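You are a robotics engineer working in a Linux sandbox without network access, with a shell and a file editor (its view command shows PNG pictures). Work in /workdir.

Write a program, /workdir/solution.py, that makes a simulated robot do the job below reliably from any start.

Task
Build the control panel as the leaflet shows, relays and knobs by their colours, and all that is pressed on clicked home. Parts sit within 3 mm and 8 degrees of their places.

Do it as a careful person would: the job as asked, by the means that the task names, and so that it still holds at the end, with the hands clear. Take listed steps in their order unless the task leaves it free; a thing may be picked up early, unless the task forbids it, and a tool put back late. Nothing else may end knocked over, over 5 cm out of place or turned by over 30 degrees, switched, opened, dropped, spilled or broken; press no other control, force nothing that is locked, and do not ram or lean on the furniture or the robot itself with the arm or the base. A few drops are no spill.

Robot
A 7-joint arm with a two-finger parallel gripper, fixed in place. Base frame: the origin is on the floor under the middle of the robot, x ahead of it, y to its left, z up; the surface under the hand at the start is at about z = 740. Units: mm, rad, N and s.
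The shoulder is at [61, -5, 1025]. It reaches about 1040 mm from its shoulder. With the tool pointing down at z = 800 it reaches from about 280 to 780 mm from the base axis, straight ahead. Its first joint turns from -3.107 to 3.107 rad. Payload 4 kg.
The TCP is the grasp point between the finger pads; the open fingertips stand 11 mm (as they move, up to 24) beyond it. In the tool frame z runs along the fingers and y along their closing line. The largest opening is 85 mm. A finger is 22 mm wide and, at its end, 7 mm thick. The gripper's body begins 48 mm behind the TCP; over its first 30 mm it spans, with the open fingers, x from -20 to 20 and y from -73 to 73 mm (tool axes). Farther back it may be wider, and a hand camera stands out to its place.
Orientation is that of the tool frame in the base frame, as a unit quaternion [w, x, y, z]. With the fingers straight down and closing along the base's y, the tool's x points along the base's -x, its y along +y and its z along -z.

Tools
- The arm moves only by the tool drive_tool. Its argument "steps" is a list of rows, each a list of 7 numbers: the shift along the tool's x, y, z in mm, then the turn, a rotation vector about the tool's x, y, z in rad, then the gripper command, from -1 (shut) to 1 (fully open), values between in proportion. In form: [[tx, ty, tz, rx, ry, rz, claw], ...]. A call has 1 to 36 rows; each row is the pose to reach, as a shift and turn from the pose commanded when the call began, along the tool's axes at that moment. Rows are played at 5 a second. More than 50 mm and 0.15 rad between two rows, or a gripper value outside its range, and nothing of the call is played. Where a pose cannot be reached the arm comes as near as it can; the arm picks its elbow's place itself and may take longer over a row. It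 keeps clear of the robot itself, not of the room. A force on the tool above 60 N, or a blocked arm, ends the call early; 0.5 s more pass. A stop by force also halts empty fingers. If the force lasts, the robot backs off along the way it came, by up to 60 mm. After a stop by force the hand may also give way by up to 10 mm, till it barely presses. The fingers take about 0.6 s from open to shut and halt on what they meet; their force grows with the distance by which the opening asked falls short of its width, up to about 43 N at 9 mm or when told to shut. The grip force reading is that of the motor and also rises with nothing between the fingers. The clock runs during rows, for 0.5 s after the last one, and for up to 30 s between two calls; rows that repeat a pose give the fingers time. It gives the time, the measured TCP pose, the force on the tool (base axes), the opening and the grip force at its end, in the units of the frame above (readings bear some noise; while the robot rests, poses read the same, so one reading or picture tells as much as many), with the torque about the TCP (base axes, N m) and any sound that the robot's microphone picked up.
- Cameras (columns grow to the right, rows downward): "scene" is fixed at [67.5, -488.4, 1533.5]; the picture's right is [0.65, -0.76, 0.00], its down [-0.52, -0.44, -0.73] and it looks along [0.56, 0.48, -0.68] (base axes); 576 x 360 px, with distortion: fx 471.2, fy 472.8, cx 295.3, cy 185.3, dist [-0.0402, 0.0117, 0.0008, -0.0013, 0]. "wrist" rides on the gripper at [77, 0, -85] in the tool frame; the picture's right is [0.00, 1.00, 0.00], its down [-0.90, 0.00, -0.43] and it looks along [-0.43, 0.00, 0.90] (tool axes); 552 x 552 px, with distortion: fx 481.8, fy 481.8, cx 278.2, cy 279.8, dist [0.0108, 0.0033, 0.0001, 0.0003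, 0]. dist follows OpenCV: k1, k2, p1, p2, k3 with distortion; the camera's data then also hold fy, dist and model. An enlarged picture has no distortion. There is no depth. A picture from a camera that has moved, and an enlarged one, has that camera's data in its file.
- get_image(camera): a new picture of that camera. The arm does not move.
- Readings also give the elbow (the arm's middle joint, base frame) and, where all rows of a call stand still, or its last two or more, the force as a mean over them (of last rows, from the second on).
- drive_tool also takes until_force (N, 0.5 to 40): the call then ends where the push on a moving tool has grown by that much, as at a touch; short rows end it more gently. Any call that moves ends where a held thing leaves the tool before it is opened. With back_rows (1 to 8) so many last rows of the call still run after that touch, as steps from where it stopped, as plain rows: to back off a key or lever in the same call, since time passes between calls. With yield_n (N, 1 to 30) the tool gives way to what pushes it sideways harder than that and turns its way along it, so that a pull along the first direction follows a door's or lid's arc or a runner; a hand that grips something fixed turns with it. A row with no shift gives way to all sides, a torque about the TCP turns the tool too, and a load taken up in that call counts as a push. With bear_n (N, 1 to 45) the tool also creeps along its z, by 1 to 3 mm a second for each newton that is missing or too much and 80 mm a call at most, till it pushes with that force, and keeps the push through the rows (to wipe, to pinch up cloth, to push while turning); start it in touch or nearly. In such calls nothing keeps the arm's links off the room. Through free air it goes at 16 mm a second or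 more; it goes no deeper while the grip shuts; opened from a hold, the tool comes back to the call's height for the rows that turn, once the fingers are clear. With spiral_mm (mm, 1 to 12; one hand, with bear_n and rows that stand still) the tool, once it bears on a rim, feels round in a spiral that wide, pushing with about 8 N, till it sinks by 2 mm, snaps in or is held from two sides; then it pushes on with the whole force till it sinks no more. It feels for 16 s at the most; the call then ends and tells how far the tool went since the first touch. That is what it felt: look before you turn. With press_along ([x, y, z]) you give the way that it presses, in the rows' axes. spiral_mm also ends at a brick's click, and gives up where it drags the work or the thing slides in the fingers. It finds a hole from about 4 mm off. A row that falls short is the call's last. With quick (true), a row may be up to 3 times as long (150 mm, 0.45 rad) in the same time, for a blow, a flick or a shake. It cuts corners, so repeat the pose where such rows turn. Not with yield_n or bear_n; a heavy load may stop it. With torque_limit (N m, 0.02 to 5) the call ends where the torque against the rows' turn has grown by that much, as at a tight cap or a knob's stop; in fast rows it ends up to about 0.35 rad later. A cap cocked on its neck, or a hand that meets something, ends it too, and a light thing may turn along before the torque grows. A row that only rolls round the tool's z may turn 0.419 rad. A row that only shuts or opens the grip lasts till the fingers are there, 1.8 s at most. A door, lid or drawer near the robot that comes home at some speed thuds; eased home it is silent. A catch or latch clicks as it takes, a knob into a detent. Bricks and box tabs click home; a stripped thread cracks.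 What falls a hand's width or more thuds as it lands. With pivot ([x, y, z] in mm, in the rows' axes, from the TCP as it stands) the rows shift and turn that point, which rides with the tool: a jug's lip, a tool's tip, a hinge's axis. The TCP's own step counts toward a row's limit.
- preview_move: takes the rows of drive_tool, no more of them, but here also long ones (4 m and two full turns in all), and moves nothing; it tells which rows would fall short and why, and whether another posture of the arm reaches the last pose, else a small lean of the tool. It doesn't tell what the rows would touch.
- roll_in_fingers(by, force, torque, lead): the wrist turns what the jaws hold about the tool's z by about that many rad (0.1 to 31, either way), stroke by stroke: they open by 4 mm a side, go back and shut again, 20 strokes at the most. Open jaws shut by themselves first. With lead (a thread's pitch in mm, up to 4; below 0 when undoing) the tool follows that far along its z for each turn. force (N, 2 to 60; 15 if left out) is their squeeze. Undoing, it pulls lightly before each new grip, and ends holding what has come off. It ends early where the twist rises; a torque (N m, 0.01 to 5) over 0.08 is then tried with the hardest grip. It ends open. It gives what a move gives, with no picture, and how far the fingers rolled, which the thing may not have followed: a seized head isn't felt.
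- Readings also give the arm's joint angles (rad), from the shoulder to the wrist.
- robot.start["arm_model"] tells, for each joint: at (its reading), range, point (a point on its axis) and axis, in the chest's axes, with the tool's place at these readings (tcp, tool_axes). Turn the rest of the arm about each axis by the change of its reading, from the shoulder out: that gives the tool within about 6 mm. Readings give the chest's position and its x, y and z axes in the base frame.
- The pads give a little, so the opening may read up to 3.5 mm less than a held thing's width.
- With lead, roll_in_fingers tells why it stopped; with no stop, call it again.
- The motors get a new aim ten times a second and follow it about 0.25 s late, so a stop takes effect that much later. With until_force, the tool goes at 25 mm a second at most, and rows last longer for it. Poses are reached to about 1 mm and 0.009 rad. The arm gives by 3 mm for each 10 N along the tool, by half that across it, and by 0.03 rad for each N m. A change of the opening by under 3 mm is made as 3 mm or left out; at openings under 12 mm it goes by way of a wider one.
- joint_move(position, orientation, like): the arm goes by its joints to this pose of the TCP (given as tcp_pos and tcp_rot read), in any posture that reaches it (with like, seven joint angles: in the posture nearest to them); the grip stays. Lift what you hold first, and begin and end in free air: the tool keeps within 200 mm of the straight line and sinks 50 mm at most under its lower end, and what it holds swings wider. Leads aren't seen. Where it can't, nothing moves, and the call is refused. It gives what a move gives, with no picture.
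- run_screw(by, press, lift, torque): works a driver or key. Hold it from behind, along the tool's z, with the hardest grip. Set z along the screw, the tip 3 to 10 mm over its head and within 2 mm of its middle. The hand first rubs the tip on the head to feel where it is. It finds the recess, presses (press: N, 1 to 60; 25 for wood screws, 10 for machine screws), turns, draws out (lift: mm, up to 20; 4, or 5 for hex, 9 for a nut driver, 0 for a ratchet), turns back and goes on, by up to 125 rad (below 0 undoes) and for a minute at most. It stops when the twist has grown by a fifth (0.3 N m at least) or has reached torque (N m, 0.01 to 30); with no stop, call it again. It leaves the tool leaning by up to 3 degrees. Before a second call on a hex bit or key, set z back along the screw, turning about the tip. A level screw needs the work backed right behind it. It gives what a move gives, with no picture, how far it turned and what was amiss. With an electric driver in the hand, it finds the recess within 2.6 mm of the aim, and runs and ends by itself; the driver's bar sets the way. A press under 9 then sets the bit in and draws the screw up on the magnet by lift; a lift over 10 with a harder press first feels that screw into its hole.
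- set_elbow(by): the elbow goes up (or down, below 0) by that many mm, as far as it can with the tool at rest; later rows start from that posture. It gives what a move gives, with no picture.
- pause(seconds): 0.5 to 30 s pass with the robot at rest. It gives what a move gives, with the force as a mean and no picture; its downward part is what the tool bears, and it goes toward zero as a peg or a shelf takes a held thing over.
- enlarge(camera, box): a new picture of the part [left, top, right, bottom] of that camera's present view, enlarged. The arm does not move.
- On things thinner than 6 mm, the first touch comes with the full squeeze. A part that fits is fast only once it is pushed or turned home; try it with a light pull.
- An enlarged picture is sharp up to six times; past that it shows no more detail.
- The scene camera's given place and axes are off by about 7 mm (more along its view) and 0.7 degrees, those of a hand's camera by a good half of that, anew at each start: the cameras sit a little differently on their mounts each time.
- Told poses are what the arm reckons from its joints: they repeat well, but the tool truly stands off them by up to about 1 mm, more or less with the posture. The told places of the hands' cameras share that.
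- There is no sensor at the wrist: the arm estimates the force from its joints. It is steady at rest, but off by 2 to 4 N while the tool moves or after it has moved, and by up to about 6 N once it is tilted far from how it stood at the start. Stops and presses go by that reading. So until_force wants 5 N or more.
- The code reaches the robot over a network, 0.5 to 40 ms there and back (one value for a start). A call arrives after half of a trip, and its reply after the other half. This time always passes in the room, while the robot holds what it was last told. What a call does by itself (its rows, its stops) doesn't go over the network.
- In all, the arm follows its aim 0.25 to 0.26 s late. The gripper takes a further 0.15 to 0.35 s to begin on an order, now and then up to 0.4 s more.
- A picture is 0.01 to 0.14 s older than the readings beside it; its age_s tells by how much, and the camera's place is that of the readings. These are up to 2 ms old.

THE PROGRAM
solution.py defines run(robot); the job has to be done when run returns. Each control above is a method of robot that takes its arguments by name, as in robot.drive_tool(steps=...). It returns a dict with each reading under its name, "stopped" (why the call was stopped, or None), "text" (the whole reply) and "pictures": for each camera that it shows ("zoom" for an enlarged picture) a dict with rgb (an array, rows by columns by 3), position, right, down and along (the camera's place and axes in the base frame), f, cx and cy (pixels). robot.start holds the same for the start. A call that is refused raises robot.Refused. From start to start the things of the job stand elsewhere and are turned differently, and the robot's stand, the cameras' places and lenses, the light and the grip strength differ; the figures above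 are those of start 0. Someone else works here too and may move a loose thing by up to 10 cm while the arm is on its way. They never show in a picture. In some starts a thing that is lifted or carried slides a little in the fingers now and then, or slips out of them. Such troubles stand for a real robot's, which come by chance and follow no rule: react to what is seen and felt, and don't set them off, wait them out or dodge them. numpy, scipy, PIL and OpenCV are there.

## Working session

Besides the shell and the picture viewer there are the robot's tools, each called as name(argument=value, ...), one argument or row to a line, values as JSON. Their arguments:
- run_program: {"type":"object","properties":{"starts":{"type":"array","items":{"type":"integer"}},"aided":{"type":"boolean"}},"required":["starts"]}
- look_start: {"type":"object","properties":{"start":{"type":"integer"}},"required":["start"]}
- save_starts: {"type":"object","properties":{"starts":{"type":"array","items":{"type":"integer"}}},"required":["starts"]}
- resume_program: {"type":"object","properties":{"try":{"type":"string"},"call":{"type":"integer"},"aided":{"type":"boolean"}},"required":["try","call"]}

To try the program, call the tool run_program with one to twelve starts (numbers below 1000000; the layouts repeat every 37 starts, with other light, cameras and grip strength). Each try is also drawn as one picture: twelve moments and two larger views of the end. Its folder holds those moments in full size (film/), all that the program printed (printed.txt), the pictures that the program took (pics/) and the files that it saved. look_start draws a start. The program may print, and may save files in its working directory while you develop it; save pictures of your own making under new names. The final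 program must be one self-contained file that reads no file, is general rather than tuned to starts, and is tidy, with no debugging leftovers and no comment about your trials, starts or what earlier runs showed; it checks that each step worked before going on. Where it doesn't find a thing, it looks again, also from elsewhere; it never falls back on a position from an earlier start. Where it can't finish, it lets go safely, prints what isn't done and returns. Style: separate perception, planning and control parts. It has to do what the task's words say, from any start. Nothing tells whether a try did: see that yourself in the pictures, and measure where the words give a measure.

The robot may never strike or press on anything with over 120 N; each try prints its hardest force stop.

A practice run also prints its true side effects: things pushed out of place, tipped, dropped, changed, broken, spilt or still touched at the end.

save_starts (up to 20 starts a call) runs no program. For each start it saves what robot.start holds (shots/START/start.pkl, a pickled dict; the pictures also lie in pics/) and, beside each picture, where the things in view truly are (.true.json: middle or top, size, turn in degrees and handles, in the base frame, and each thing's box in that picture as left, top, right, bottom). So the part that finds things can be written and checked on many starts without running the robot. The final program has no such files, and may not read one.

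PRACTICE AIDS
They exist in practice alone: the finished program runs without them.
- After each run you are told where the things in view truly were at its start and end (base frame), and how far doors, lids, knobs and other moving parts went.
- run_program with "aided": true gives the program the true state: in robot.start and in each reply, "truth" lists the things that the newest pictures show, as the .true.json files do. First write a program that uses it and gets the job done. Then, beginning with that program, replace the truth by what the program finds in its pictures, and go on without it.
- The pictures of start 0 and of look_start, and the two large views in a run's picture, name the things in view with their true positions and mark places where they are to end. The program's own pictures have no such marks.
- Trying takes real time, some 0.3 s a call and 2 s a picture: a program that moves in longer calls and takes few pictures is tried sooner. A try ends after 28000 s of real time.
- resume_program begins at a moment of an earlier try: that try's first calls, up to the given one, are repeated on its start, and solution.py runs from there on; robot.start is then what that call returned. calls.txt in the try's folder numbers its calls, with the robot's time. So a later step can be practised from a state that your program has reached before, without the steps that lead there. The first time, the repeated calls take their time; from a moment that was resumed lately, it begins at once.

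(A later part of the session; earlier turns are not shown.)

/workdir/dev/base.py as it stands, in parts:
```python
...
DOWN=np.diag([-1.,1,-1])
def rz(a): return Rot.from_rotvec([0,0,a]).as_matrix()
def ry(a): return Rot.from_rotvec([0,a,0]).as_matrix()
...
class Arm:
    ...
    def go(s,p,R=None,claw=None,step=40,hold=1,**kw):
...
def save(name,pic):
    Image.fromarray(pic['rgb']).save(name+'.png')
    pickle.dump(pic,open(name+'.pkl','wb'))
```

```bash
cd /workdir && find runs -type f | head -80; cut -c1-600 runs/002_start0/printed.txt; cat runs/002_start0/calls.txt | cut -c1-300
```

```text
runs/002_start0/film/01_0s.png
runs/002_start0/film/09_7s.png
runs/002_start0/film/07_7s.png
runs/002_start0/film/08_7s.png
runs/002_start0/film/02_0s.png
runs/002_start0/film/00_0s.png
runs/002_start0/film/04_7s.png
runs/002_start0/film/10_7s.png
runs/002_start0/film/06_7s.png
runs/002_start0/film/03_7s.png
runs/002_start0/film/05_7s.png
runs/002_start0/film/11_7s.png
runs/002_start0/leafz3.png
runs/002_start0/leafz2.pkl
runs/002_start0/leafz5.png
runs/002_start0/leafz0.png
runs/002_start0/calls.txt
runs/002_start0/leafz8.png
runs/002_start0/leafz9.pkl
runs/002_start0/leaf.png
runs/002_start0/solution.py
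runs/002_start0/leafz4.pkl
runs/002_start0/leafz10.pkl
runs/002_start0/board.pkl
runs/002_start0/leafz3.pkl
runs/002_start0/leafz9.png
runs/002_start0/leafz6.pkl
runs/002_start0/leafz5.pkl
runs/002_start0/leafz7.png
runs/002_start0/leafz1.png
runs/002_start0/leafz1.pkl
runs/002_start0/board.png
runs/002_start0/leafz10.png
runs/002_start0/leafz11.pkl
runs/002_start0/leafz11.png
runs/002_start0/leafz2.png
runs/002_start0/printed.txt
runs/002_start0/leafz8.pkl
runs/002_start0/leafz7.pkl
runs/002_start0/leafz6.png
runs/002_start0/pics/011_zoom.png
runs/002_start0/pics/007_zoom.json
runs/002_start0/pics/012_zoom.json
runs/002_start0/pics/004_zoom.png
runs/002_start0/pics/013_zoom.json
runs/002_start0/pics/008_zoom.png
runs/002_start0/pics/000_scene.png
runs/002_start0/pics/003_zoom.json
runs/002_start0/pics/005_zoom.png
runs/002_start0/pics/000_wrist.json
runs/002_start0/pics/000_scene.json
runs/002_start0/pics/012_zoom.png
runs/002_start0/pics/011_zoom.json
runs/002_start0/pics/007_zoom.png
runs/002_start0/pics/010_zoom.json
runs/002_start0/pics/014_zoom.json
runs/002_start0/pics/008_zoom.json
runs/002_start0/pics/009_zoom.png
runs/002_start0/pics/017_wrist.json
runs/002_start0/pics/014_zoom.png
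runs/002_start0/pics/000_wrist.png
runs/002_start0/pics/002_wrist.png
runs/002_start0/pics/002_wrist.json
runs/002_start0/pics/006_zoom.json
runs/002_start0/pics/006_zoom.png
runs/002_start0/pics/017_wrist.png
runs/002_start0/pics/004_zoom.json
runs/002_start0/pics/010_zoom.png
runs/002_start0/pics/013_zoom.png
runs/002_start0/pics/003_zoom.png
runs/002_start0/pics/009_zoom.json
runs/002_start0/pics/005_zoom.json
runs/002_start0/leafz4.png
runs/002_start0/leafz0.pkl
runs/002_start0/leaf.pkl
runs/002_start0/film.png
[{"name": "spacer pillar", "centre": [486.0, 49.0, 767.0], "size": [15.0, 15.0, 34.0], "yaw": -101.0, "tilt": 0, "foot_top_z": [750.0, 784.0]}, {"name": "spacer pillar", "centre": [452.0, 229.0, 767.0], "size": [15.0, 15.0, 34.0], "yaw": 58.0, "tilt": 0, "foot_top_z": [750.0, 784.0]}, {"name": "spacer pillar", "centre": [783.0, 101.0, 751.0], "size": [15.0, 15.0, 34.0], "yaw": -96.0, "tilt": 75, "foot_top_z": [737.0, 765.0]}, {"name": "spacer pillar", "centre": [479.0, 318.0, 767.0], "size": [15.0, 15.0, 34.0], "yaw": -1.0, "tilt": 0, "foot_top_z": [750.0, 784.0]}, {"name": "faceplate", "centr
1.2347002029418945
clock: 2.2
tcp_pos: [619.7, -0.4, 960.4]
tcp_rot: [0.245, 0.0, 0.97, 0.0]
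contact_force: [-0.6, 0.9, -0.2]
torque: [-0.14, -0.04, -0.29]
finger_gap: 85.2
grip_force: 0.0
joint angles: [-0.365, 0.433, -0.499, 1.794, 0.475, 0.503, 2.731]
elbow: [219.9, -67.9, 1408.0]
joints allow a turn about the tool's z of: [6.283, -0.873]
chest position: [-0.1, 0.1, 1024.8]
chest axes: [[1.0, -0.0001, 0.0], [0.0001, 1.0, 0.0], [0.0, 0.0, 1.0]]
dict_keys(['stopped', 'text', 'clock', 'tcp_pos', 'tcp_rot', 'contact_force', 'torque', 'finger_gap', 'grip_force', 'joint angles', 'elbow', "joints allow a turn about the tool's z of", 'chest position', 'chest axes', 'truth', 'pictures']) dict_keys([])
taken 0.7336838245391846
[{"name": "spacer pillar", "centre": [486.0, 49.0, 767.0], "size": [15.0, 15.0, 34.0], "yaw": -101.0, "tilt": 0, "foot_top_z": [750.0, 784.0]}, {"name": "spacer pillar", "centre": [452.0, 229.0, 767.0], "size": [15.0, 15.0, 34.0], "yaw": 58.0, "tilt": 0, "foot_top_z": [750.0, 784.0]}, {"name": "spacer pillar", "centre": [783.0, 101.0, 751.0], "size": [15.0, 15.0, 34.0], "yaw": -96.0, "tilt": 75, "foot_top_z": [737.0, 765.0]}, {"name": "spacer pillar", "centre": [479.0, 318.0, 767.0], "size": [15.0, 15.0, 34.0], "yaw": -1.0, "tilt": 0, "foot_top_z": [750.0, 784.0]}, {"name": "faceplate", "centr
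2.91 times; it has an f, cx and cy of its own 0.6342208385467529 {'position': array([ 5.109e+02, -5.000e-01,  9.990e+02]), 'right': array([-0.e+00,  1.e+00, -7.e-04]), 'down': array([5.898e-01, 5.000e-04, 8.076e-01]), 'along': array([ 8.076e-01, -4.000e-04, -5.898e-01]), 'f': 1402.9, 'cx': -236.9, 'cy': -0.6, 'age_s': 0.024, 'rgb': (552, 552, 3)}
[{"name": "spacer pillar", "centre": [486.0, 49.0, 767.0], "size": [15.0, 15.0, 34.0], "yaw": -101.0, "tilt": 0, "foot_top_z": [750.0, 784.0]}, {"name": "spacer pillar", "centre": [452.0, 229.0, 767.0], "size": [15.0, 15.0, 34.0], "yaw": 58.0, "tilt": 0, "foot_top_z": [750.0, 784.0]}, {"name": "spacer pillar", "centre": [783.0, 101.0, 751.0], "size": [15.0, 15.0, 34.0], "yaw": -96.0, "tilt": 75, "foot_top_z": [737.0, 765.0]}, {"name": "spacer pillar", "centre": [479.0, 318.0, 767.0], "size": [15.0, 15.0, 34.0], "yaw": -1.0, "tilt": 0, "foot_top_z": [750.0, 784.0]}, {"name": "faceplate", "centr
1 2.2 s drive_tool
2 2.2 s get_image
3 2.4 s enlarge
4 2.6 s enlarge
5 2.9 s enlarge
6 3.1 s enlarge
7 3.3 s enlarge
8 3.5 s enlarge
9 3.7 s enlarge
10 4.0 s enlarge
11 4.2 s enlarge
12 4.4 s enlarge
13 4.6 s enlarge
14 4.8 s enlarge
15 6.5 s drive_tool
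16 6.5 s get_image
```

View /workdir/runs/002_start0/leaf.png

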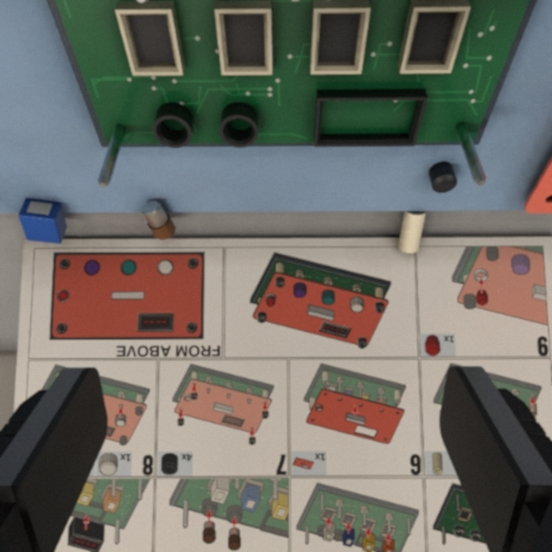

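View /workdir/runs/002_start0/board.png

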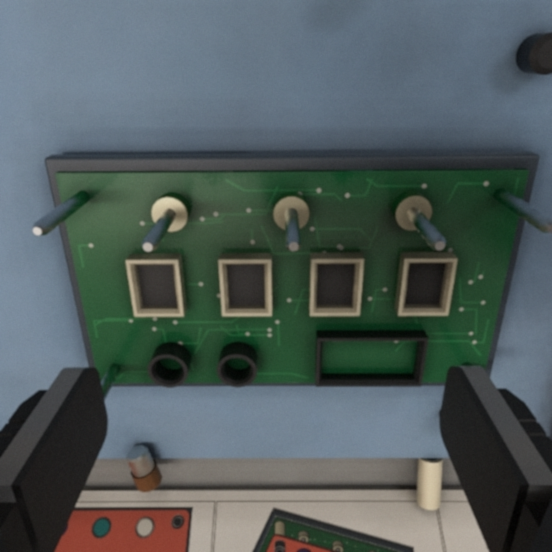

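```bash
cd /workdir && cat dev/base.py > solution.py; cat >> solution.py <<'EOF'
def run(robot):
    a=Arm(robot)
    r=a.go([600,0,1080],ry(-0.85)@DOWN)
    r=robot.get_image(camera='wrist'); save('leaf',r['pictures']['wrist'])
    rows=[]
    for y in (0,138,276):
        row=[]
        for x in (0,138,276,414):
            r=robot.enlarge(camera='wrist',box=[x,y,x+138,y+138]); row.append(r['pictures']['zoom']['rgb'])
        rows.append(np.hstack(row))
    Image.fromarray(np.vstack(rows)[::-1,::-1]).save('leafbig.png')
EOF
```

```text
(no output)
```

run_program(
  starts=[0],
)

```text
start 0: the program ran to its end; ended at 3 s after 14 calls; force stops 0; side effects: none; picture: runs/003_start0/film.png
truly, at the start (base frame, mm): spacer pillar middle [486.0, 49.0, 767.0], turned -101.0 degrees; spacer pillar middle [452.0, 229.0, 767.0], turned 58.0 degrees; spacer pillar middle [783.0, 101.0, 751.0], turned -96.0 degrees; spacer pillar middle [479.0, 318.0, 767.0], turned -1.0 degrees; faceplate middle [693.0, 279.0, 769.0], turned -90.0 degrees; blue relay middle [764.0, -169.0, 759.0], turned -5.0 degrees; orange relay middle [745.0, -223.0, 759.0], turned -49.0 degrees; white relay middle [639.0, -257.0, 759.0], turned 0.0 degrees; yellow relay middle [684.0, -365.0, 759.0], turned 27.0 degrees; fuse carrier middle [764.0, -86.0, 758.0], turned 168.0 degrees; fuse carrier middle [466.0, -224.0, 758.0], turned 118.0 degrees; timer module middle [537.0, -274.0, 762.0], turned 98.0 degrees; retaining cap middle [525.0, 114.0, 757.0], turned 104.0 degrees; retaining cap middle [543.0, 276.0, 757.0], turned -100.0 degrees; retaining cap middle [786.0, 281.0, 747.0], turned -54.0 degrees; retaining cap middle [727.0, 108.0, 757.0], turned -175.0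 degrees
truly, at the end (base frame, mm): spacer pillar middle [486.0, 49.0, 767.0], turned -101.0 degrees; spacer pillar middle [452.0, 229.0, 767.0], turned 58.0 degrees; spacer pillar middle [783.0, 101.0, 751.0], turned -96.0 degrees; spacer pillar middle [479.0, 318.0, 767.0], turned -1.0 degrees; faceplate middle [693.0, 279.0, 769.0], turned -90.0 degrees; blue relay middle [764.0, -169.0, 759.0], turned -5.0 degrees; orange relay middle [745.0, -223.0, 759.0], turned -49.0 degrees; white relay middle [639.0, -257.0, 759.0], turned 0.0 degrees; yellow relay middle [684.0, -365.0, 759.0], turned 27.0 degrees; fuse carrier middle [764.0, -86.0, 758.0], turned 168.0 degrees; fuse carrier middle [466.0, -224.0, 758.0], turned 118.0 degrees; timer module middle [537.0, -274.0, 762.0], turned 98.0 degrees; retaining cap middle [525.0, 114.0, 757.0], turned 104.0 degrees; retaining cap middle [543.0, 276.0, 757.0], turned -100.0 degrees; retaining cap middle [786.0, 281.0, 747.0], turned -54.0 degrees; retaining cap middle [727.0, 108.0, 757.0], turned -175.0 degrees
```

View /workdir/runs/003_start0/leafbig.png

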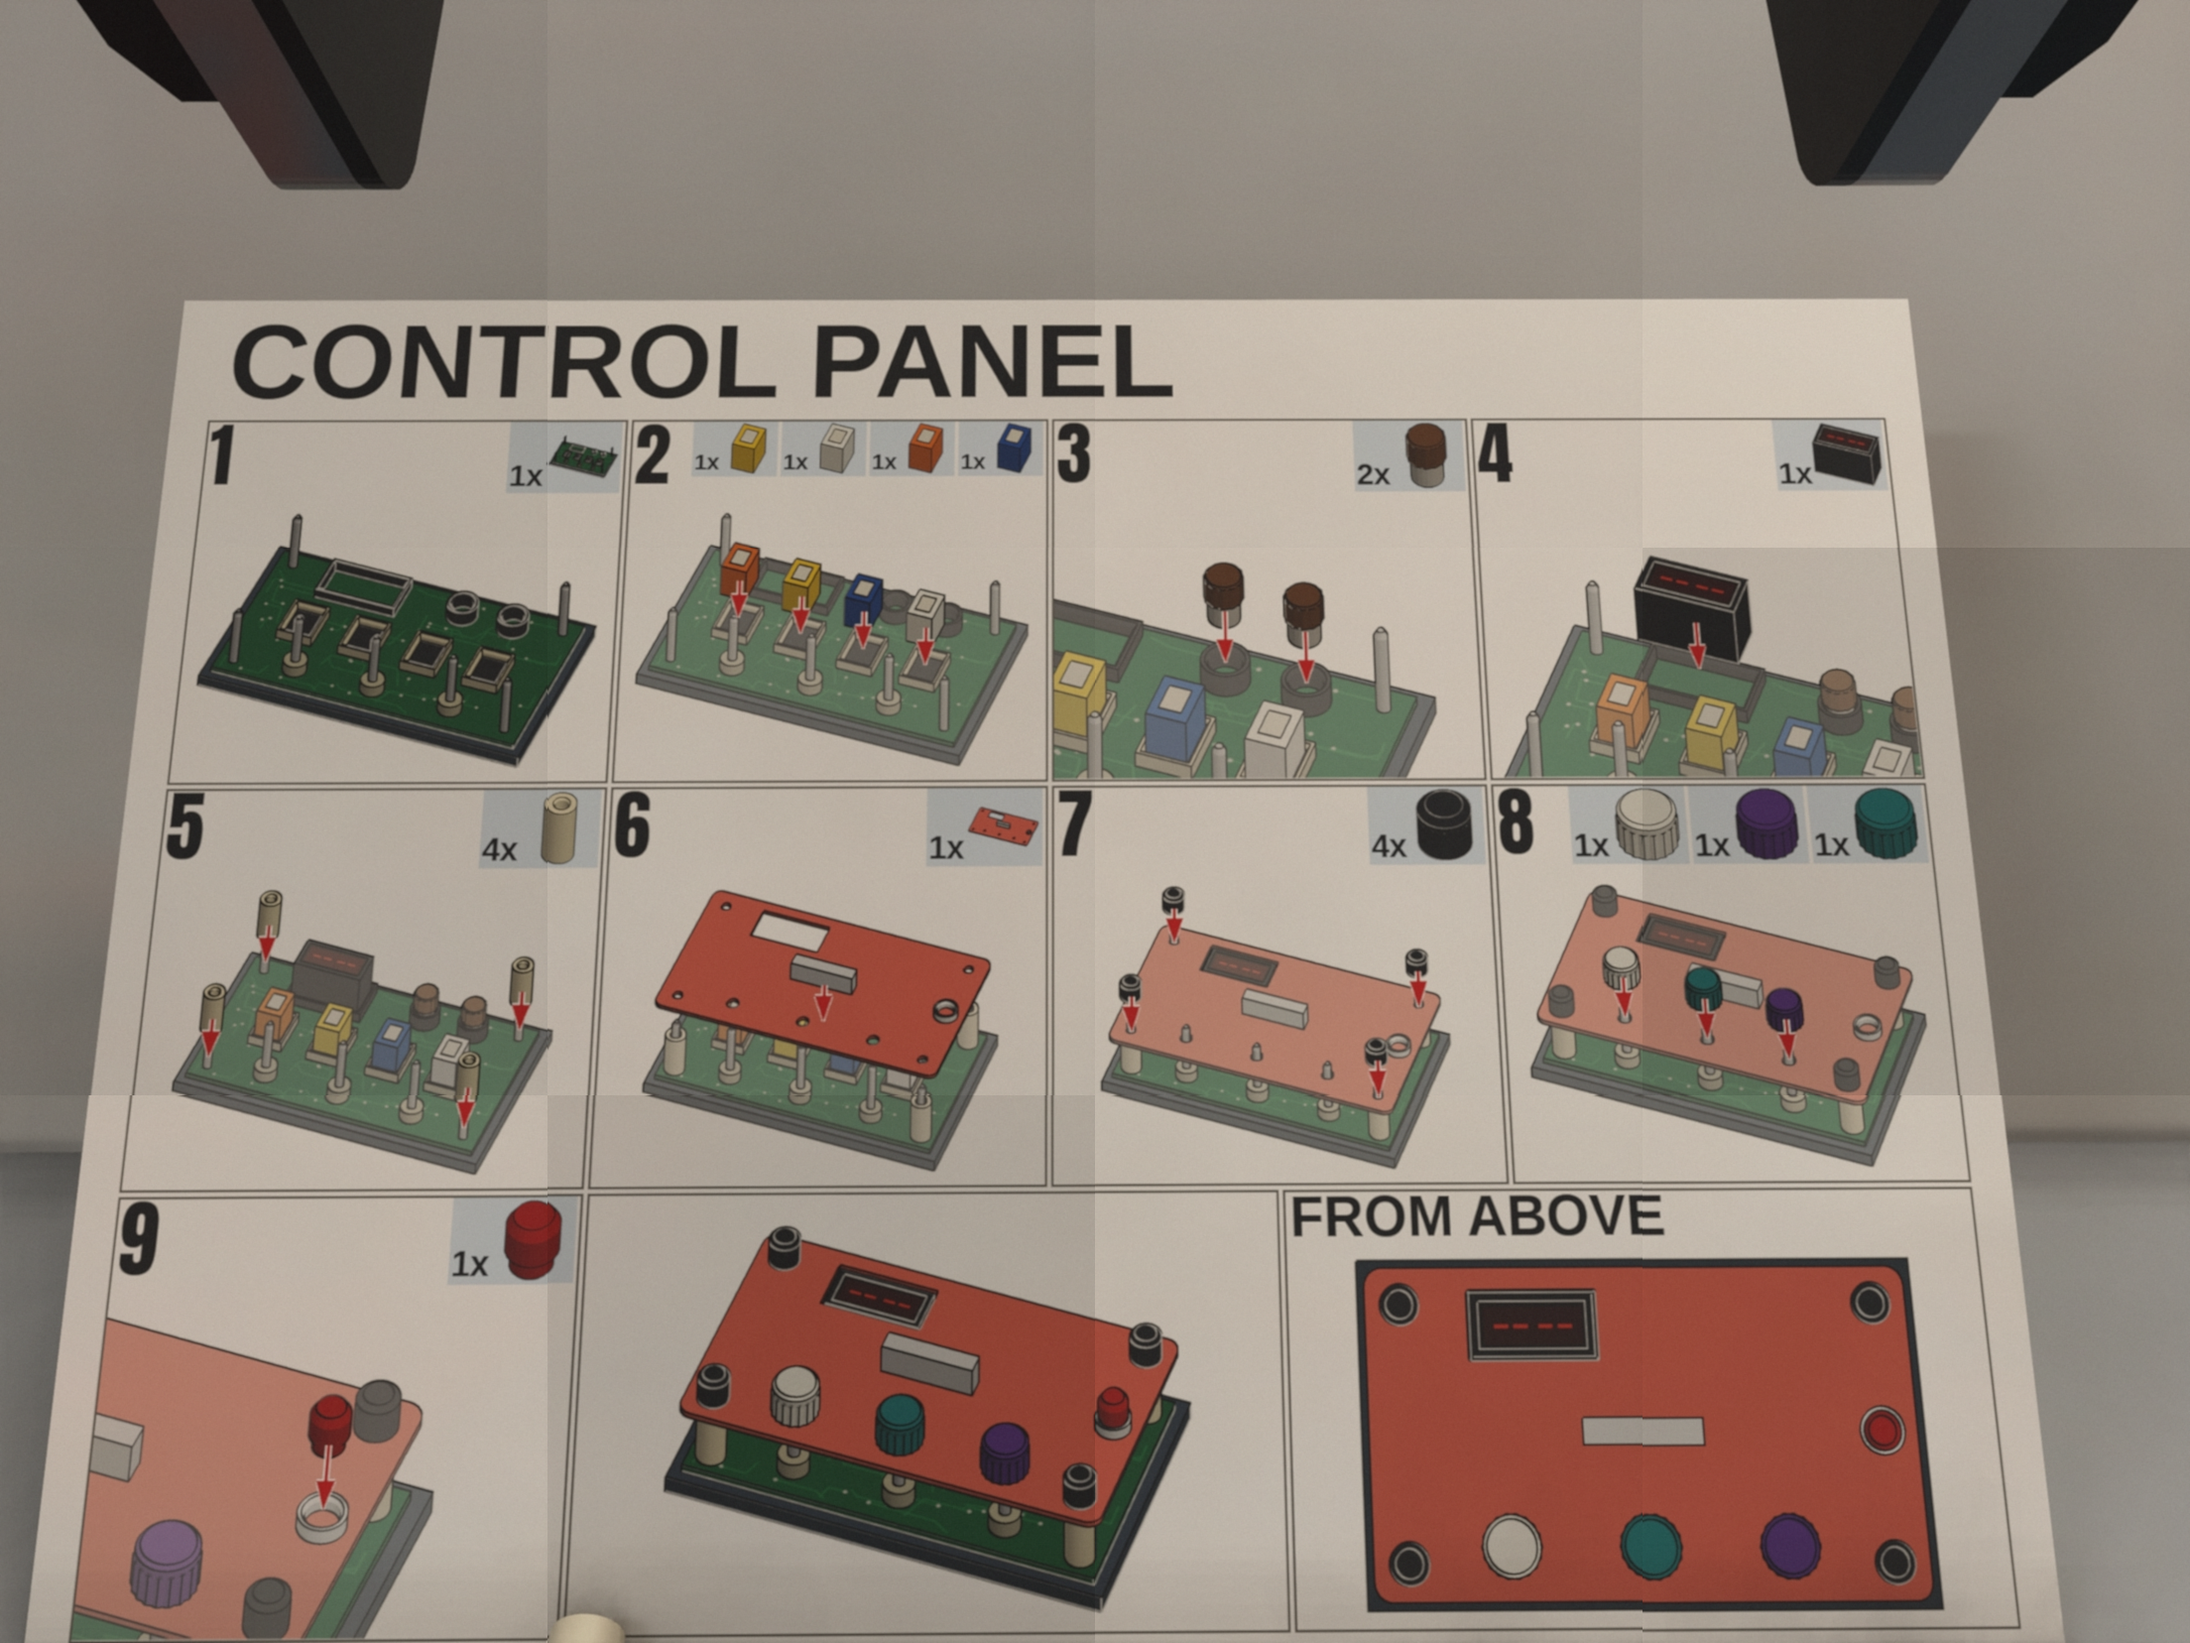

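```bash
cd /workdir && python3 -c "
import json,collections
D=collections.defaultdict(list)
for i in range(12):
    t=json.load(open(f'shots/{i}/pics/000_scene.true.json'))['things']
    for x in t: D[x['name']].append((i,*[int(v) for v in x['centre']],int(x['yaw']),x['tilt'])); D['size '+x['name']]=x['size']
for k,v in D.items(): print(k,str(v).replace(', ',','))
"
```

```text
spacer pillar [(0,486,49,767,-101,0),(0,452,229,767,58,0),(0,783,101,751,-96,75),(0,479,318,767,-1,0),(1,359,67,767,58,0),(1,624,71,757,-117,0),(1,592,70,767,1,0),(1,397,387,767,14,0),(2,373,61,767,-14,0),(2,276,279,757,-132,0),(2,267,32,747,93,90),(2,321,183,767,-157,0),(3,599,158,767,77,0),(3,521,-65,767,6,0),(3,516,330,767,-146,0),(3,602,403,767,18,0),(4,441,43,767,-80,0),(4,399,-98,767,62,0),(4,540,202,767,11,0),(4,428,377,757,42,0),(5,492,214,767,-118,0),(5,562,498,767,91,0),(5,589,453,767,139,0),(5,458,469,767,11,0),(6,549,163,767,116,0),(6,734,-3,752,94,73),(6,370,301,757,33,0),(6,396,389,767,130,0),(7,430,238,767,-54,0),(7,359,170,767,-171,0),(7,431,310,767,-72,0),(7,359,464,767,-118,0),(8,476,-91,767,21,0),(8,713,-8,767,158,0),(8,361,317,747,-95,90),(8,420,367,757,-107,0),(9,474,-44,767,152,0),(9,375,205,757,-45,0),(9,424,39,767,47,0),(9,654,96,767,-63,0),(10,435,-65,767,-107,0),(10,684,254,757,-76,0),(10,338,287,767,-107,0),(10,371,294,767,-125,0),(11,409,217,767,20,0),(11,633,30,752,83,75),(11,385,325,767,-150,0),(11,274,196,757,-149,0)]
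size spacer pillar [15.0,15.0,34.0]
faceplate [(0,693,279,769,-90,0),(1,543,279,769,-90,0),(2,543,229,769,-90,0),(3,693,279,769,-90,0),(4,643,229,769,-90,0),(5,693,379,769,-90,0),(6,643,279,769,-90,0),(7,593,379,769,-90,0),(8,643,229,769,-90,0),(9,643,229,769,-90,0),(10,593,229,769,-90,0),(11,543,329,769,-90,0)]
size faceplate [220.0,124.0,19.0]
blue relay [(0,764,-169,759,-5,90),(1,574,-128,759,-144,90),(2,549,-187,759,-66,90),(3,763,-138,759,-23,90),(4,691,-214,759,-3,90),(5,670,-45,759,78,90),(6,608,-154,759,80,90),(7,599,-41,759,-28,90),(8,679,-227,759,-5,90),(9,698,-175,759,105,90),(10,635,-191,759,-33,90),(11,558,-85,759,92,90)]
size blue relay [18.0,24.0,27.0]
orange relay [(0,745,-223,759,-49,90),(1,521,-253,759,53,90),(2,599,-292,759,-69,90),(3,676,-212,759,-61,90),(4,604,-296,759,66,90),(5,711,-119,763,-90,0),(6,697,-230,759,-12,90),(7,506,-142,759,-72,90),(8,637,-270,759,180,90),(9,682,-275,759,-47,90),(10,604,-257,759,0,90),(11,490,-148,759,1,90)]
size orange relay [18.0,24.0,27.0]
white relay [(0,639,-257,759,0,90),(1,533,-293,759,138,90),(2,548,-315,759,2,90),(3,736,-262,759,-78,90),(4,641,-343,759,-1,90),(5,672,-146,759,8,90),(6,620,-267,759,-100,90),(7,645,-181,759,-89,90),(8,597,-316,759,-40,90),(9,658,-340,759,22,90),(10,641,-328,759,-44,90),(11,462,-207,759,106,90)]
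size white relay [18.0,24.0,27.0]
yellow relay [(0,684,-365,759,27,90),(1,561,-331,763,-90,0),(2,482,-395,759,-166,90),(3,614,-348,759,30,90),(4,661,-381,763,-90,0),(5,677,-201,759,-171,90),(6,619,-366,759,31,90),(7,534,-208,759,53,90),(8,596,-410,759,-52,90),(9,665,-404,759,89,90),(10,638,-369,759,-124,90),(11,460,-287,759,-8,90)]
size yellow relay [18.0,24.0,27.0]
fuse carrier [(0,764,-86,758,168,90),(0,466,-224,758,118,90),(1,574,4,758,86,90),(1,295,-243,758,-94,90),(2,584,-119,758,-89,90),(2,323,-303,758,125,90),(3,761,-8,758,-59,90),(3,664,-259,758,-112,90),(4,706,58,758,114,90),(4,587,-400,758,133,90),(5,425,138,748,-160,90),(5,503,-159,758,-28,90),(6,710,-131,758,177,90),(6,563,-218,758,-169,90),(7,538,-306,748,-119,90),(7,637,-240,758,-100,90),(8,417,-24,758,-156,90),(8,547,-364,758,9,90),(9,748,-446,748,53,83),(9,472,-286,758,64,90),(10,547,-432,758,-117,90),(10,546,-376,758,101,90),(11,593,100,758,23,90),(11,352,-266,758,-164,90)]
size fuse carrier [17.0,17.0,27.0]
timer module [(0,537,-274,762,98,90),(1,371,-334,762,-157,90),(2,376,-376,762,-69,90),(3,666,-333,762,88,90),(4,533,-371,762,-5,90),(5,558,-266,762,20,90),(6,428,-273,762,146,90),(7,402,-245,762,120,90),(8,464,-369,762,44,90),(9,414,-332,762,136,90),(10,423,-373,762,120,90),(11,514,-278,762,26,90)]
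size timer module [50.0,24.0,36.0]
retaining cap [(0,525,114,757,104,0),(0,543,276,757,-100,0),(0,786,281,747,-54,0),(0,727,108,757,-175,0),(1,368,135,757,21,0),(1,276,-16,747,157,0),(1,289,399,757,-65,0),(1,393,244,757,67,0),(2,376,-48,757,-103,0),(2,287,108,757,-81,0),(2,412,285,757,171,0),(2,316,238,757,28,0),(3,515,19,757,86,0),(3,458,-32,757,-93,0),(3,404,80,748,-43,90),(3,425,361,748,-90,90),(4,463,-44,757,47,0),(4,405,306,757,-116,0),(4,368,128,747,84,0),(4,374,-3,747,-175,0),(5,532,233,757,-33,0),(5,540,414,757,27,0),(5,452,503,757,-29,0),(5,724,194,757,-63,0),(6,434,58,757,-172,0),(6,373,90,748,69,87),(6,474,232,757,-55,0),(6,522,387,757,-120,0),(7,401,146,757,-71,0),(7,635,203,757,43,0),(7,325,131,747,-41,0),(7,364,323,757,177,0),(8,521,121,757,23,0),(8,419,35,757,-123,0),(8,417,198,757,58,0),(8,498,253,757,127,0),(9,460,103,757,-179,0),(9,520,243,757,119,0),(9,409,1,757,-128,0),(9,559,260,757,-177,0),(10,405,14,757,3,0),(10,365,176,757,-114,0),(10,328,114,747,126,0),(10,456,368,747,26,0),(11,352,121,757,51,0),(11,419,484,747,109,180),(11,303,233,757,110,0),(11,406,291,757,74,0)]
size retaining cap [16.0,16.0,15.0]
```

look_start(
  start=8,
)

```text
clock: 0.0
tcp_pos: [287.8, -311.7, 1085.3]
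tcp_rot: [0.001, -0.001, 1.0, 0.001]
contact_force: [0.0, 0.0, 0.0]
torque: [0.0, 0.0, 0.0]
finger_gap: 85.2
grip_force: 0.1
joint angles: [-0.937, 0.18, 0.01, 1.532, -0.003, 1.431, -2.192]
elbow: [100.0, -64.0, 1439.1]
chest position: [0.1, 0.1, 1024.8]
chest axes: [[1.0, 0.0004, 0.0], [-0.0004, 1.0, 0.0], [0.0, 0.0, 1.0]]
pictures: runs/004_start8/pics/000_scene.png, runs/004_start8/pics/000_wrist.png
```

```bash
cd /workdir && cat >> dev/base.py <<'EOF'
def tool(psi,lean=0.0):
    "psi: azimuth of the camera side; lean>0: body leans to the camera side"
    return rz(psi)@ry(lean)@np.diag([1.,-1,-1])
CAM=np.array([77.,0,-85])
def view_pose(pt,R,dist,ang):
    d=np.array([-np.sin(ang),0,np.cos(ang)])
    return np.array(pt,float)-R@(CAM+dist*d)
def proj(pic,P):
    d=np.asarray(P,float)-pic['position']; z=d@pic['along']
    return np.stack([pic['cx']+pic['f']*(d@pic['right'])/z,pic['cy']+pic['f']*(d@pic['down'])/z],-1),z
def zoom(robot,cam,pic,P,half):
    (u,v),z=proj(pic,P); h=half*pic['f']/z
    H,W=pic['rgb'].shape[:2]
    box=[int(max(0,u-h)),int(max(0,v-h)),int(min(W,u+h)),int(min(H,v+h))]
    return robot.enlarge(camera=cam,box=box)['pictures']['zoom']
EOF
cat dev/base.py > solution.py; cat >> solution.py <<'EOF'
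def run(robot):
    import time
    print('t0',time.time())
    a=Arm(robot)
    sc=robot.start['pictures']['scene']
    B=np.array([650,0,765.])
    n=0
    def snap(tag):
        r=robot.get_image(camera='wrist'); p=r['pictures']['wrist']
        p['tcp_pos']=a.last['tcp_pos']; p['tcp_rot']=a.last['tcp_rot']; p['cmd']=(a.p,a.R); p['q']=a.last['joint angles']
        save(tag,p); print(tag,np.round(a.p,1),a.last['tcp_pos'],a.last['joint angles'],a.last['stopped'],list(r.keys()) if tag=='b0' else '')
        return p
    for psi in (2.6,1.57,0.8,0,-0.8,-1.57,-2.6):
        R=tool(psi)
        for ang,dist in ((0.25,270),(0.55,270)):
            a.go(view_pose(B,R,dist,ang),R,hold=2); p=snap(f'b{n}'); n+=1
        if psi in (1.57,0,-1.57,0.8,-0.8):
            z=zoom(robot,'scene',sc,a.p+[0,0,110],170); z['cmd']=(a.p,a.R); save(f'hand{n}',z)
        if psi in (0,1.57):
            for i,(dx,dy) in enumerate([(-30,-70),(-30,0),(-30,70),(30,-70),(30,0),(30,70)]):
                save(f'bz{n-1}_{i}',zoom(robot,'wrist',p,B+[dx,dy,15],45))
    R=tool(0)
    for i,t in enumerate(robot.start['truth']+[dict(name='teal',centre=[571,-176,759]),dict(name='lamp',centre=[775,-320,747])]):
        if i in (1,3,13,15): continue
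        c=t['centre']; big=t['name']=='faceplate'
        R=tool(0 if c[0]<700 else 1.57)
        for k,ang in enumerate((0.2,0.65)):
            a.go(view_pose(c,R,290 if big else 250,ang),R,hold=2); p=snap(f'p{i}_{k}')
            save(f'pz{i}_{k}',zoom(robot,'wrist',p,c,130 if big else 40 if t['name'] in('timer module','lamp') else 26))
    print('t1',time.time())
EOF
```

```text
(no output)
```

run_program(
  starts=[0],
  aided=true,
)

```text
start 0: the program crashed; ended at 67 s after 78 calls; force stops 0; side effects: none; picture: runs/005_start0/film.png
truly, at the start (base frame, mm): spacer pillar middle [486.0, 49.0, 767.0], turned -101.0 degrees; spacer pillar middle [452.0, 229.0, 767.0], turned 58.0 degrees; spacer pillar middle [783.0, 101.0, 751.0], turned -96.0 degrees; spacer pillar middle [479.0, 318.0, 767.0], turned -1.0 degrees; faceplate middle [693.0, 279.0, 769.0], turned -90.0 degrees; blue relay middle [764.0, -169.0, 759.0], turned -5.0 degrees; orange relay middle [745.0, -223.0, 759.0], turned -49.0 degrees; white relay middle [639.0, -257.0, 759.0], turned 0.0 degrees; yellow relay middle [684.0, -365.0, 759.0], turned 27.0 degrees; fuse carrier middle [764.0, -86.0, 758.0], turned 168.0 degrees; fuse carrier middle [466.0, -224.0, 758.0], turned 118.0 degrees; timer module middle [537.0, -274.0, 762.0], turned 98.0 degrees; retaining cap middle [525.0, 114.0, 757.0], turned 104.0 degrees; retaining cap middle [543.0, 276.0, 757.0], turned -100.0 degrees; retaining cap middle [786.0, 281.0, 747.0], turned -54.0 degrees; retaining cap middle [727.0, 108.0, 757.0], turned -175.0 degrees
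truly, at the end (base frame, mm): spacer pillar middle [486.0, 49.0, 767.0], turned -101.0 degrees; spacer pillar middle [452.0, 229.0, 767.0], turned 58.0 degrees; spacer pillar middle [783.0, 101.0, 751.0], turned -96.0 degrees; spacer pillar middle [479.0, 318.0, 767.0], turned -1.0 degrees; faceplate middle [693.0, 279.0, 769.0], turned -90.0 degrees; orange relay middle [745.0, -223.0, 759.0], turned -49.0 degrees; white relay middle [639.0, -257.0, 759.0], turned 0.0 degrees; yellow relay middle [684.0, -365.0, 759.0], turned 27.0 degrees; fuse carrier middle [466.0, -224.0, 758.0], turned 118.0 degrees; timer module middle [537.0, -274.0, 762.0], turned 98.0 degrees; retaining cap middle [525.0, 114.0, 757.0], turned 104.0 degrees; retaining cap middle [543.0, 276.0, 757.0], turned -100.0 degrees; retaining cap middle [786.0, 281.0, 747.0], turned -54.0 degrees; retaining cap middle [727.0, 108.0, 757.0], turned -175.0 degrees; teal knob middle [571.0, -176.0, 759.0], turned -105.0 degrees; purple knob middle [576.0, -223.0, 759.0], turned -90.0 degrees
901, -0.311, 1.377, -0.571] None 
b10 [650.   10.2 941.6] [649.5, 9.8, 941.7] [0.278, 0.782, 0.567, 1.108, -0.398, 1.351, -1.335] None 
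b11 [650.1 -64.1 910.2] [650.5, -65.0, 910.3] [0.147, 0.817, 0.55, 1.141, -0.408, 1.285, -1.199] None 
b12 [658.7   5.3 941.6] [658.6, 4.6, 941.2] [0.346, 0.853, 0.798, 1.061, -0.576, 1.433, -2.265] None 
b13 [595.1 -33.1 910.2] [595.0, -32.8, 910.4] [0.375, 0.747, 0.808, 1.405, -0.55, 1.222, -2.115] None 
p0_0 [458.7  49.  927. ] [458.5, 48.3, 927.1] [0.272, 0.351, 0.204, 1.847, -0.087, 0.949, -0.028] None 
p0_1 [560.3  49.  881. ] [560.3, 48.4, 881.8] [0.211, 0.618, 0.188, 1.559, -0.131, 0.979, 0.017] None 
p2_0 [783.   73.7 911. ] [766.3, 71.1, 908.8] [0.098, 1.299, -0.099, 0.019, 0.098, 1.822, 1.363] None 
p2_1 [783.1 175.3 865. ] [768.5, 104.5, 893.3] [0.147, 1.311, -0.084, 0.04, 0.089, 1.782, 1.316] None 
p4_0 [673.6 279.  968.2] [669.9, 219.6, 995.0] [0.37, 0.906, 0.091, 0.599, -0.068, 1.63, -0.428] None 
p4_1 [791.5 279.  914.9] [719.0, 213.4, 971.6] [0.314, 1.197, 0.105, 0.037, -0.101, 1.895, -0.417] None 
p5_0 [ 764.  -196.3  919. ] [641.1, -255.9, 974.7] [-0.49, 0.871, -0.206, 0.756, 0.148, 1.518, 1.813] None 
p5_1 [764.1 -94.7 873. ] [652.5, -154.6, 929.5] [-0.351, 0.822, -0.209, 1.0, 0.152, 1.323, 1.634] None 
p6_0 [ 745.  -250.3  919. ] [616.2, -307.9, 974.0] [-0.583, 0.874, -0.209, 0.75, 0.152, 1.522, 1.904] None 
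p6_1 [ 745.1 -148.7  873. ] [627.6, -206.4, 929.0] [-0.452, 0.801, -0.218, 1.045, 0.155, 1.3, 1.723] None 
p7_0 [ 611.7 -257.   919. ] [483.1, -300.2, 972.4] [-0.522, 0.543, 0.176, 1.365, -0.112, 1.23, 0.604] None 
Traceback (most recent call last):
  File "solution.py", line 73, in run
    save(f'pz{i}_{k}',zoom(robot,'wrist',p,c,130 if big else 40 if t['name'] in('timer module','lamp') else 26))
                      ~~~~^^^^^^^^^^^^^^^^^^^^^^^^^^^^^^^^^^^^^^^^^^^^^^^^^^^^^^^^^^^^^^^^^^^^^^^^^^^^^^^^^^^^^
  File "solution.py", line 44, in zoom
    return robot.enlarge(camera=cam,box=box)['pictures']['zoom']
           ~~~~~~~~~~~~~^^^^^^^^^^^^^^^^^^^^
Refused: -50 is not a number from 0 to 552
```

```bash
cd /workdir; ls runs; cat runs/005_start0/printed.txt | cut -c1-250 | head -30; tail -1 runs/005_start0/printed.txt
```

```text
002_start0
003_start0
004_start8
005_start0
t0 1798963913.017239
b0 [658.7  -5.3 941.6] [658.7, -5.8, 942.2] [-0.176, 0.806, -0.384, 1.028, 0.286, 1.354, 2.44] None ['stopped', 'text', 'taken', 'truth', 'pictures']
b1 [595.1  33.1 910.2] [594.6, 32.2, 910.8] [-0.162, 0.689, -0.401, 1.372, 0.283, 1.138, 2.323] None 
b2 [650.  -10.2 941.6] [649.8, -10.2, 941.8] [-0.089, 0.757, -0.152, 1.079, 0.108, 1.312, 1.517] None 
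b3 [650.1  64.1 910.2] [650.1, 63.8, 910.3] [0.047, 0.789, -0.126, 1.119, 0.096, 1.241, 1.398] None 
b4 [642.9  -7.3 941.6] [642.1, -7.8, 942.1] [0.007, 0.728, 0.047, 1.126, -0.031, 1.29, 0.836] None 
b5 [694.7  46.  910.2] [694.9, 45.6, 910.6] [0.087, 0.897, 0.047, 0.887, -0.037, 1.358, 0.749] None 
b6 [639.8   0.  941.6] [639.7, -0.6, 941.9] [0.106, 0.724, 0.22, 1.141, -0.147, 1.292, 0.099] None 
b7 [714.1   0.  910.2] [713.9, -0.7, 909.9] [0.07, 0.955, 0.209, 0.777, -0.169, 1.424, 0.08] None 
b8 [642.9   7.3 941.6] [642.4, 7.2, 941.8] [0.211, 0.744, 0.412, 1.136, -0.281, 1.312, -0.632] None 
b9 [694.7 -46.  910.2] [694.8, -46.2, 910.2] [0.077, 0.909, 0.394, 0.901, -0.311, 1.377, -0.571] None 
b10 [650.   10.2 941.6] [649.5, 9.8, 941.7] [0.278, 0.782, 0.567, 1.108, -0.398, 1.351, -1.335] None 
b11 [650.1 -64.1 910.2] [650.5, -65.0, 910.3] [0.147, 0.817, 0.55, 1.141, -0.408, 1.285, -1.199] None 
b12 [658.7   5.3 941.6] [658.6, 4.6, 941.2] [0.346, 0.853, 0.798, 1.061, -0.576, 1.433, -2.265] None 
b13 [595.1 -33.1 910.2] [595.0, -32.8, 910.4] [0.375, 0.747, 0.808, 1.405, -0.55, 1.222, -2.115] None 
p0_0 [458.7  49.  927. ] [458.5, 48.3, 927.1] [0.272, 0.351, 0.204, 1.847, -0.087, 0.949, -0.028] None 
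p0_1 [560.3  49.  881. ] [560.3, 48.4, 881.8] [0.211, 0.618, 0.188, 1.559, -0.131, 0.979, 0.017] None 
p2_0 [783.   73.7 911. ] [766.3, 71.1, 908.8] [0.098, 1.299, -0.099, 0.019, 0.098, 1.822, 1.363] None 
p2_1 [783.1 175.3 865. ] [768.5, 104.5, 893.3] [0.147, 1.311, -0.084, 0.04, 0.089, 1.782, 1.316] None 
p4_0 [673.6 279.  968.2] [669.9, 219.6, 995.0] [0.37, 0.906, 0.091, 0.599, -0.068, 1.63, -0.428] None 
p4_1 [791.5 279.  914.9] [719.0, 213.4, 971.6] [0.314, 1.197, 0.105, 0.037, -0.101, 1.895, -0.417] None 
p5_0 [ 764.  -196.3  919. ] [641.1, -255.9, 974.7] [-0.49, 0.871, -0.206, 0.756, 0.148, 1.518, 1.813] None 
p5_1 [764.1 -94.7 873. ] [652.5, -154.6, 929.5] [-0.351, 0.822, -0.209, 1.0, 0.152, 1.323, 1.634] None 
p6_0 [ 745.  -250.3  919. ] [616.2, -307.9, 974.0] [-0.583, 0.874, -0.209, 0.75, 0.152, 1.522, 1.904] None 
p6_1 [ 745.1 -148.7  873. ] [627.6, -206.4, 929.0] [-0.452, 0.801, -0.218, 1.045, 0.155, 1.3, 1.723] None 
p7_0 [ 611.7 -257.   919. ] [483.1, -300.2, 972.4] [-0.522, 0.543, 0.176, 1.365, -0.112, 1.23, 0.604] None 
Traceback (most recent call last):
Refused: -50 is not a number from 0 to 552
```

```bash
cd /workdir && cat > dev/mont.py <<'EOF'
import sys,numpy as np,cv2
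from PIL import Image
def mont(ims,out,cols=3,size=None,labels=None):
    L=[]
    for i,f in enumerate(ims):
        im=np.array(Image.open(f).convert('RGB')) if isinstance(f,str) else np.ascontiguousarray(f)
        s=size or 552
        k=s/max(im.shape[:2]); im=cv2.resize(im,None,fx=k,fy=k,interpolation=cv2.INTER_AREA if k<1 else cv2.INTER_CUBIC)[:s,:s].copy()
        lab=labels[i] if labels else (f.split('/')[-1][:-4] if isinstance(f,str) else '')
        cv2.putText(im,lab,(3,14),0,0.45,(255,255,0),1,cv2.LINE_AA)
        L.append(im)
    h=max(i.shape[0] for i in L); w=max(i.shape[1] for i in L)
    L=[np.pad(i,((0,h-i.shape[0]),(0,w-i.shape[1]),(0,0))) for i in L]
    while len(L)%cols: L.append(L[0]*0)
    Image.fromarray(np.vstack([np.hstack(L[i:i+cols]) for i in range(0,len(L),cols)])).save(out)
if __name__=='__main__':
    mont(sys.argv[4:],sys.argv[1],int(sys.argv[2]),int(sys.argv[3]))
EOF
python3 dev/mont.py view/a.png 3 500 runs/005_start0/hand*.png runs/005_start0/b6.png; python3 dev/mont.py view/b.png 3 500 runs/005_start0/bz7_{0,2,3,5}.png runs/005_start0/bz3_0.png runs/005_start0/pz0_1.png
```

```text
(no output)
```

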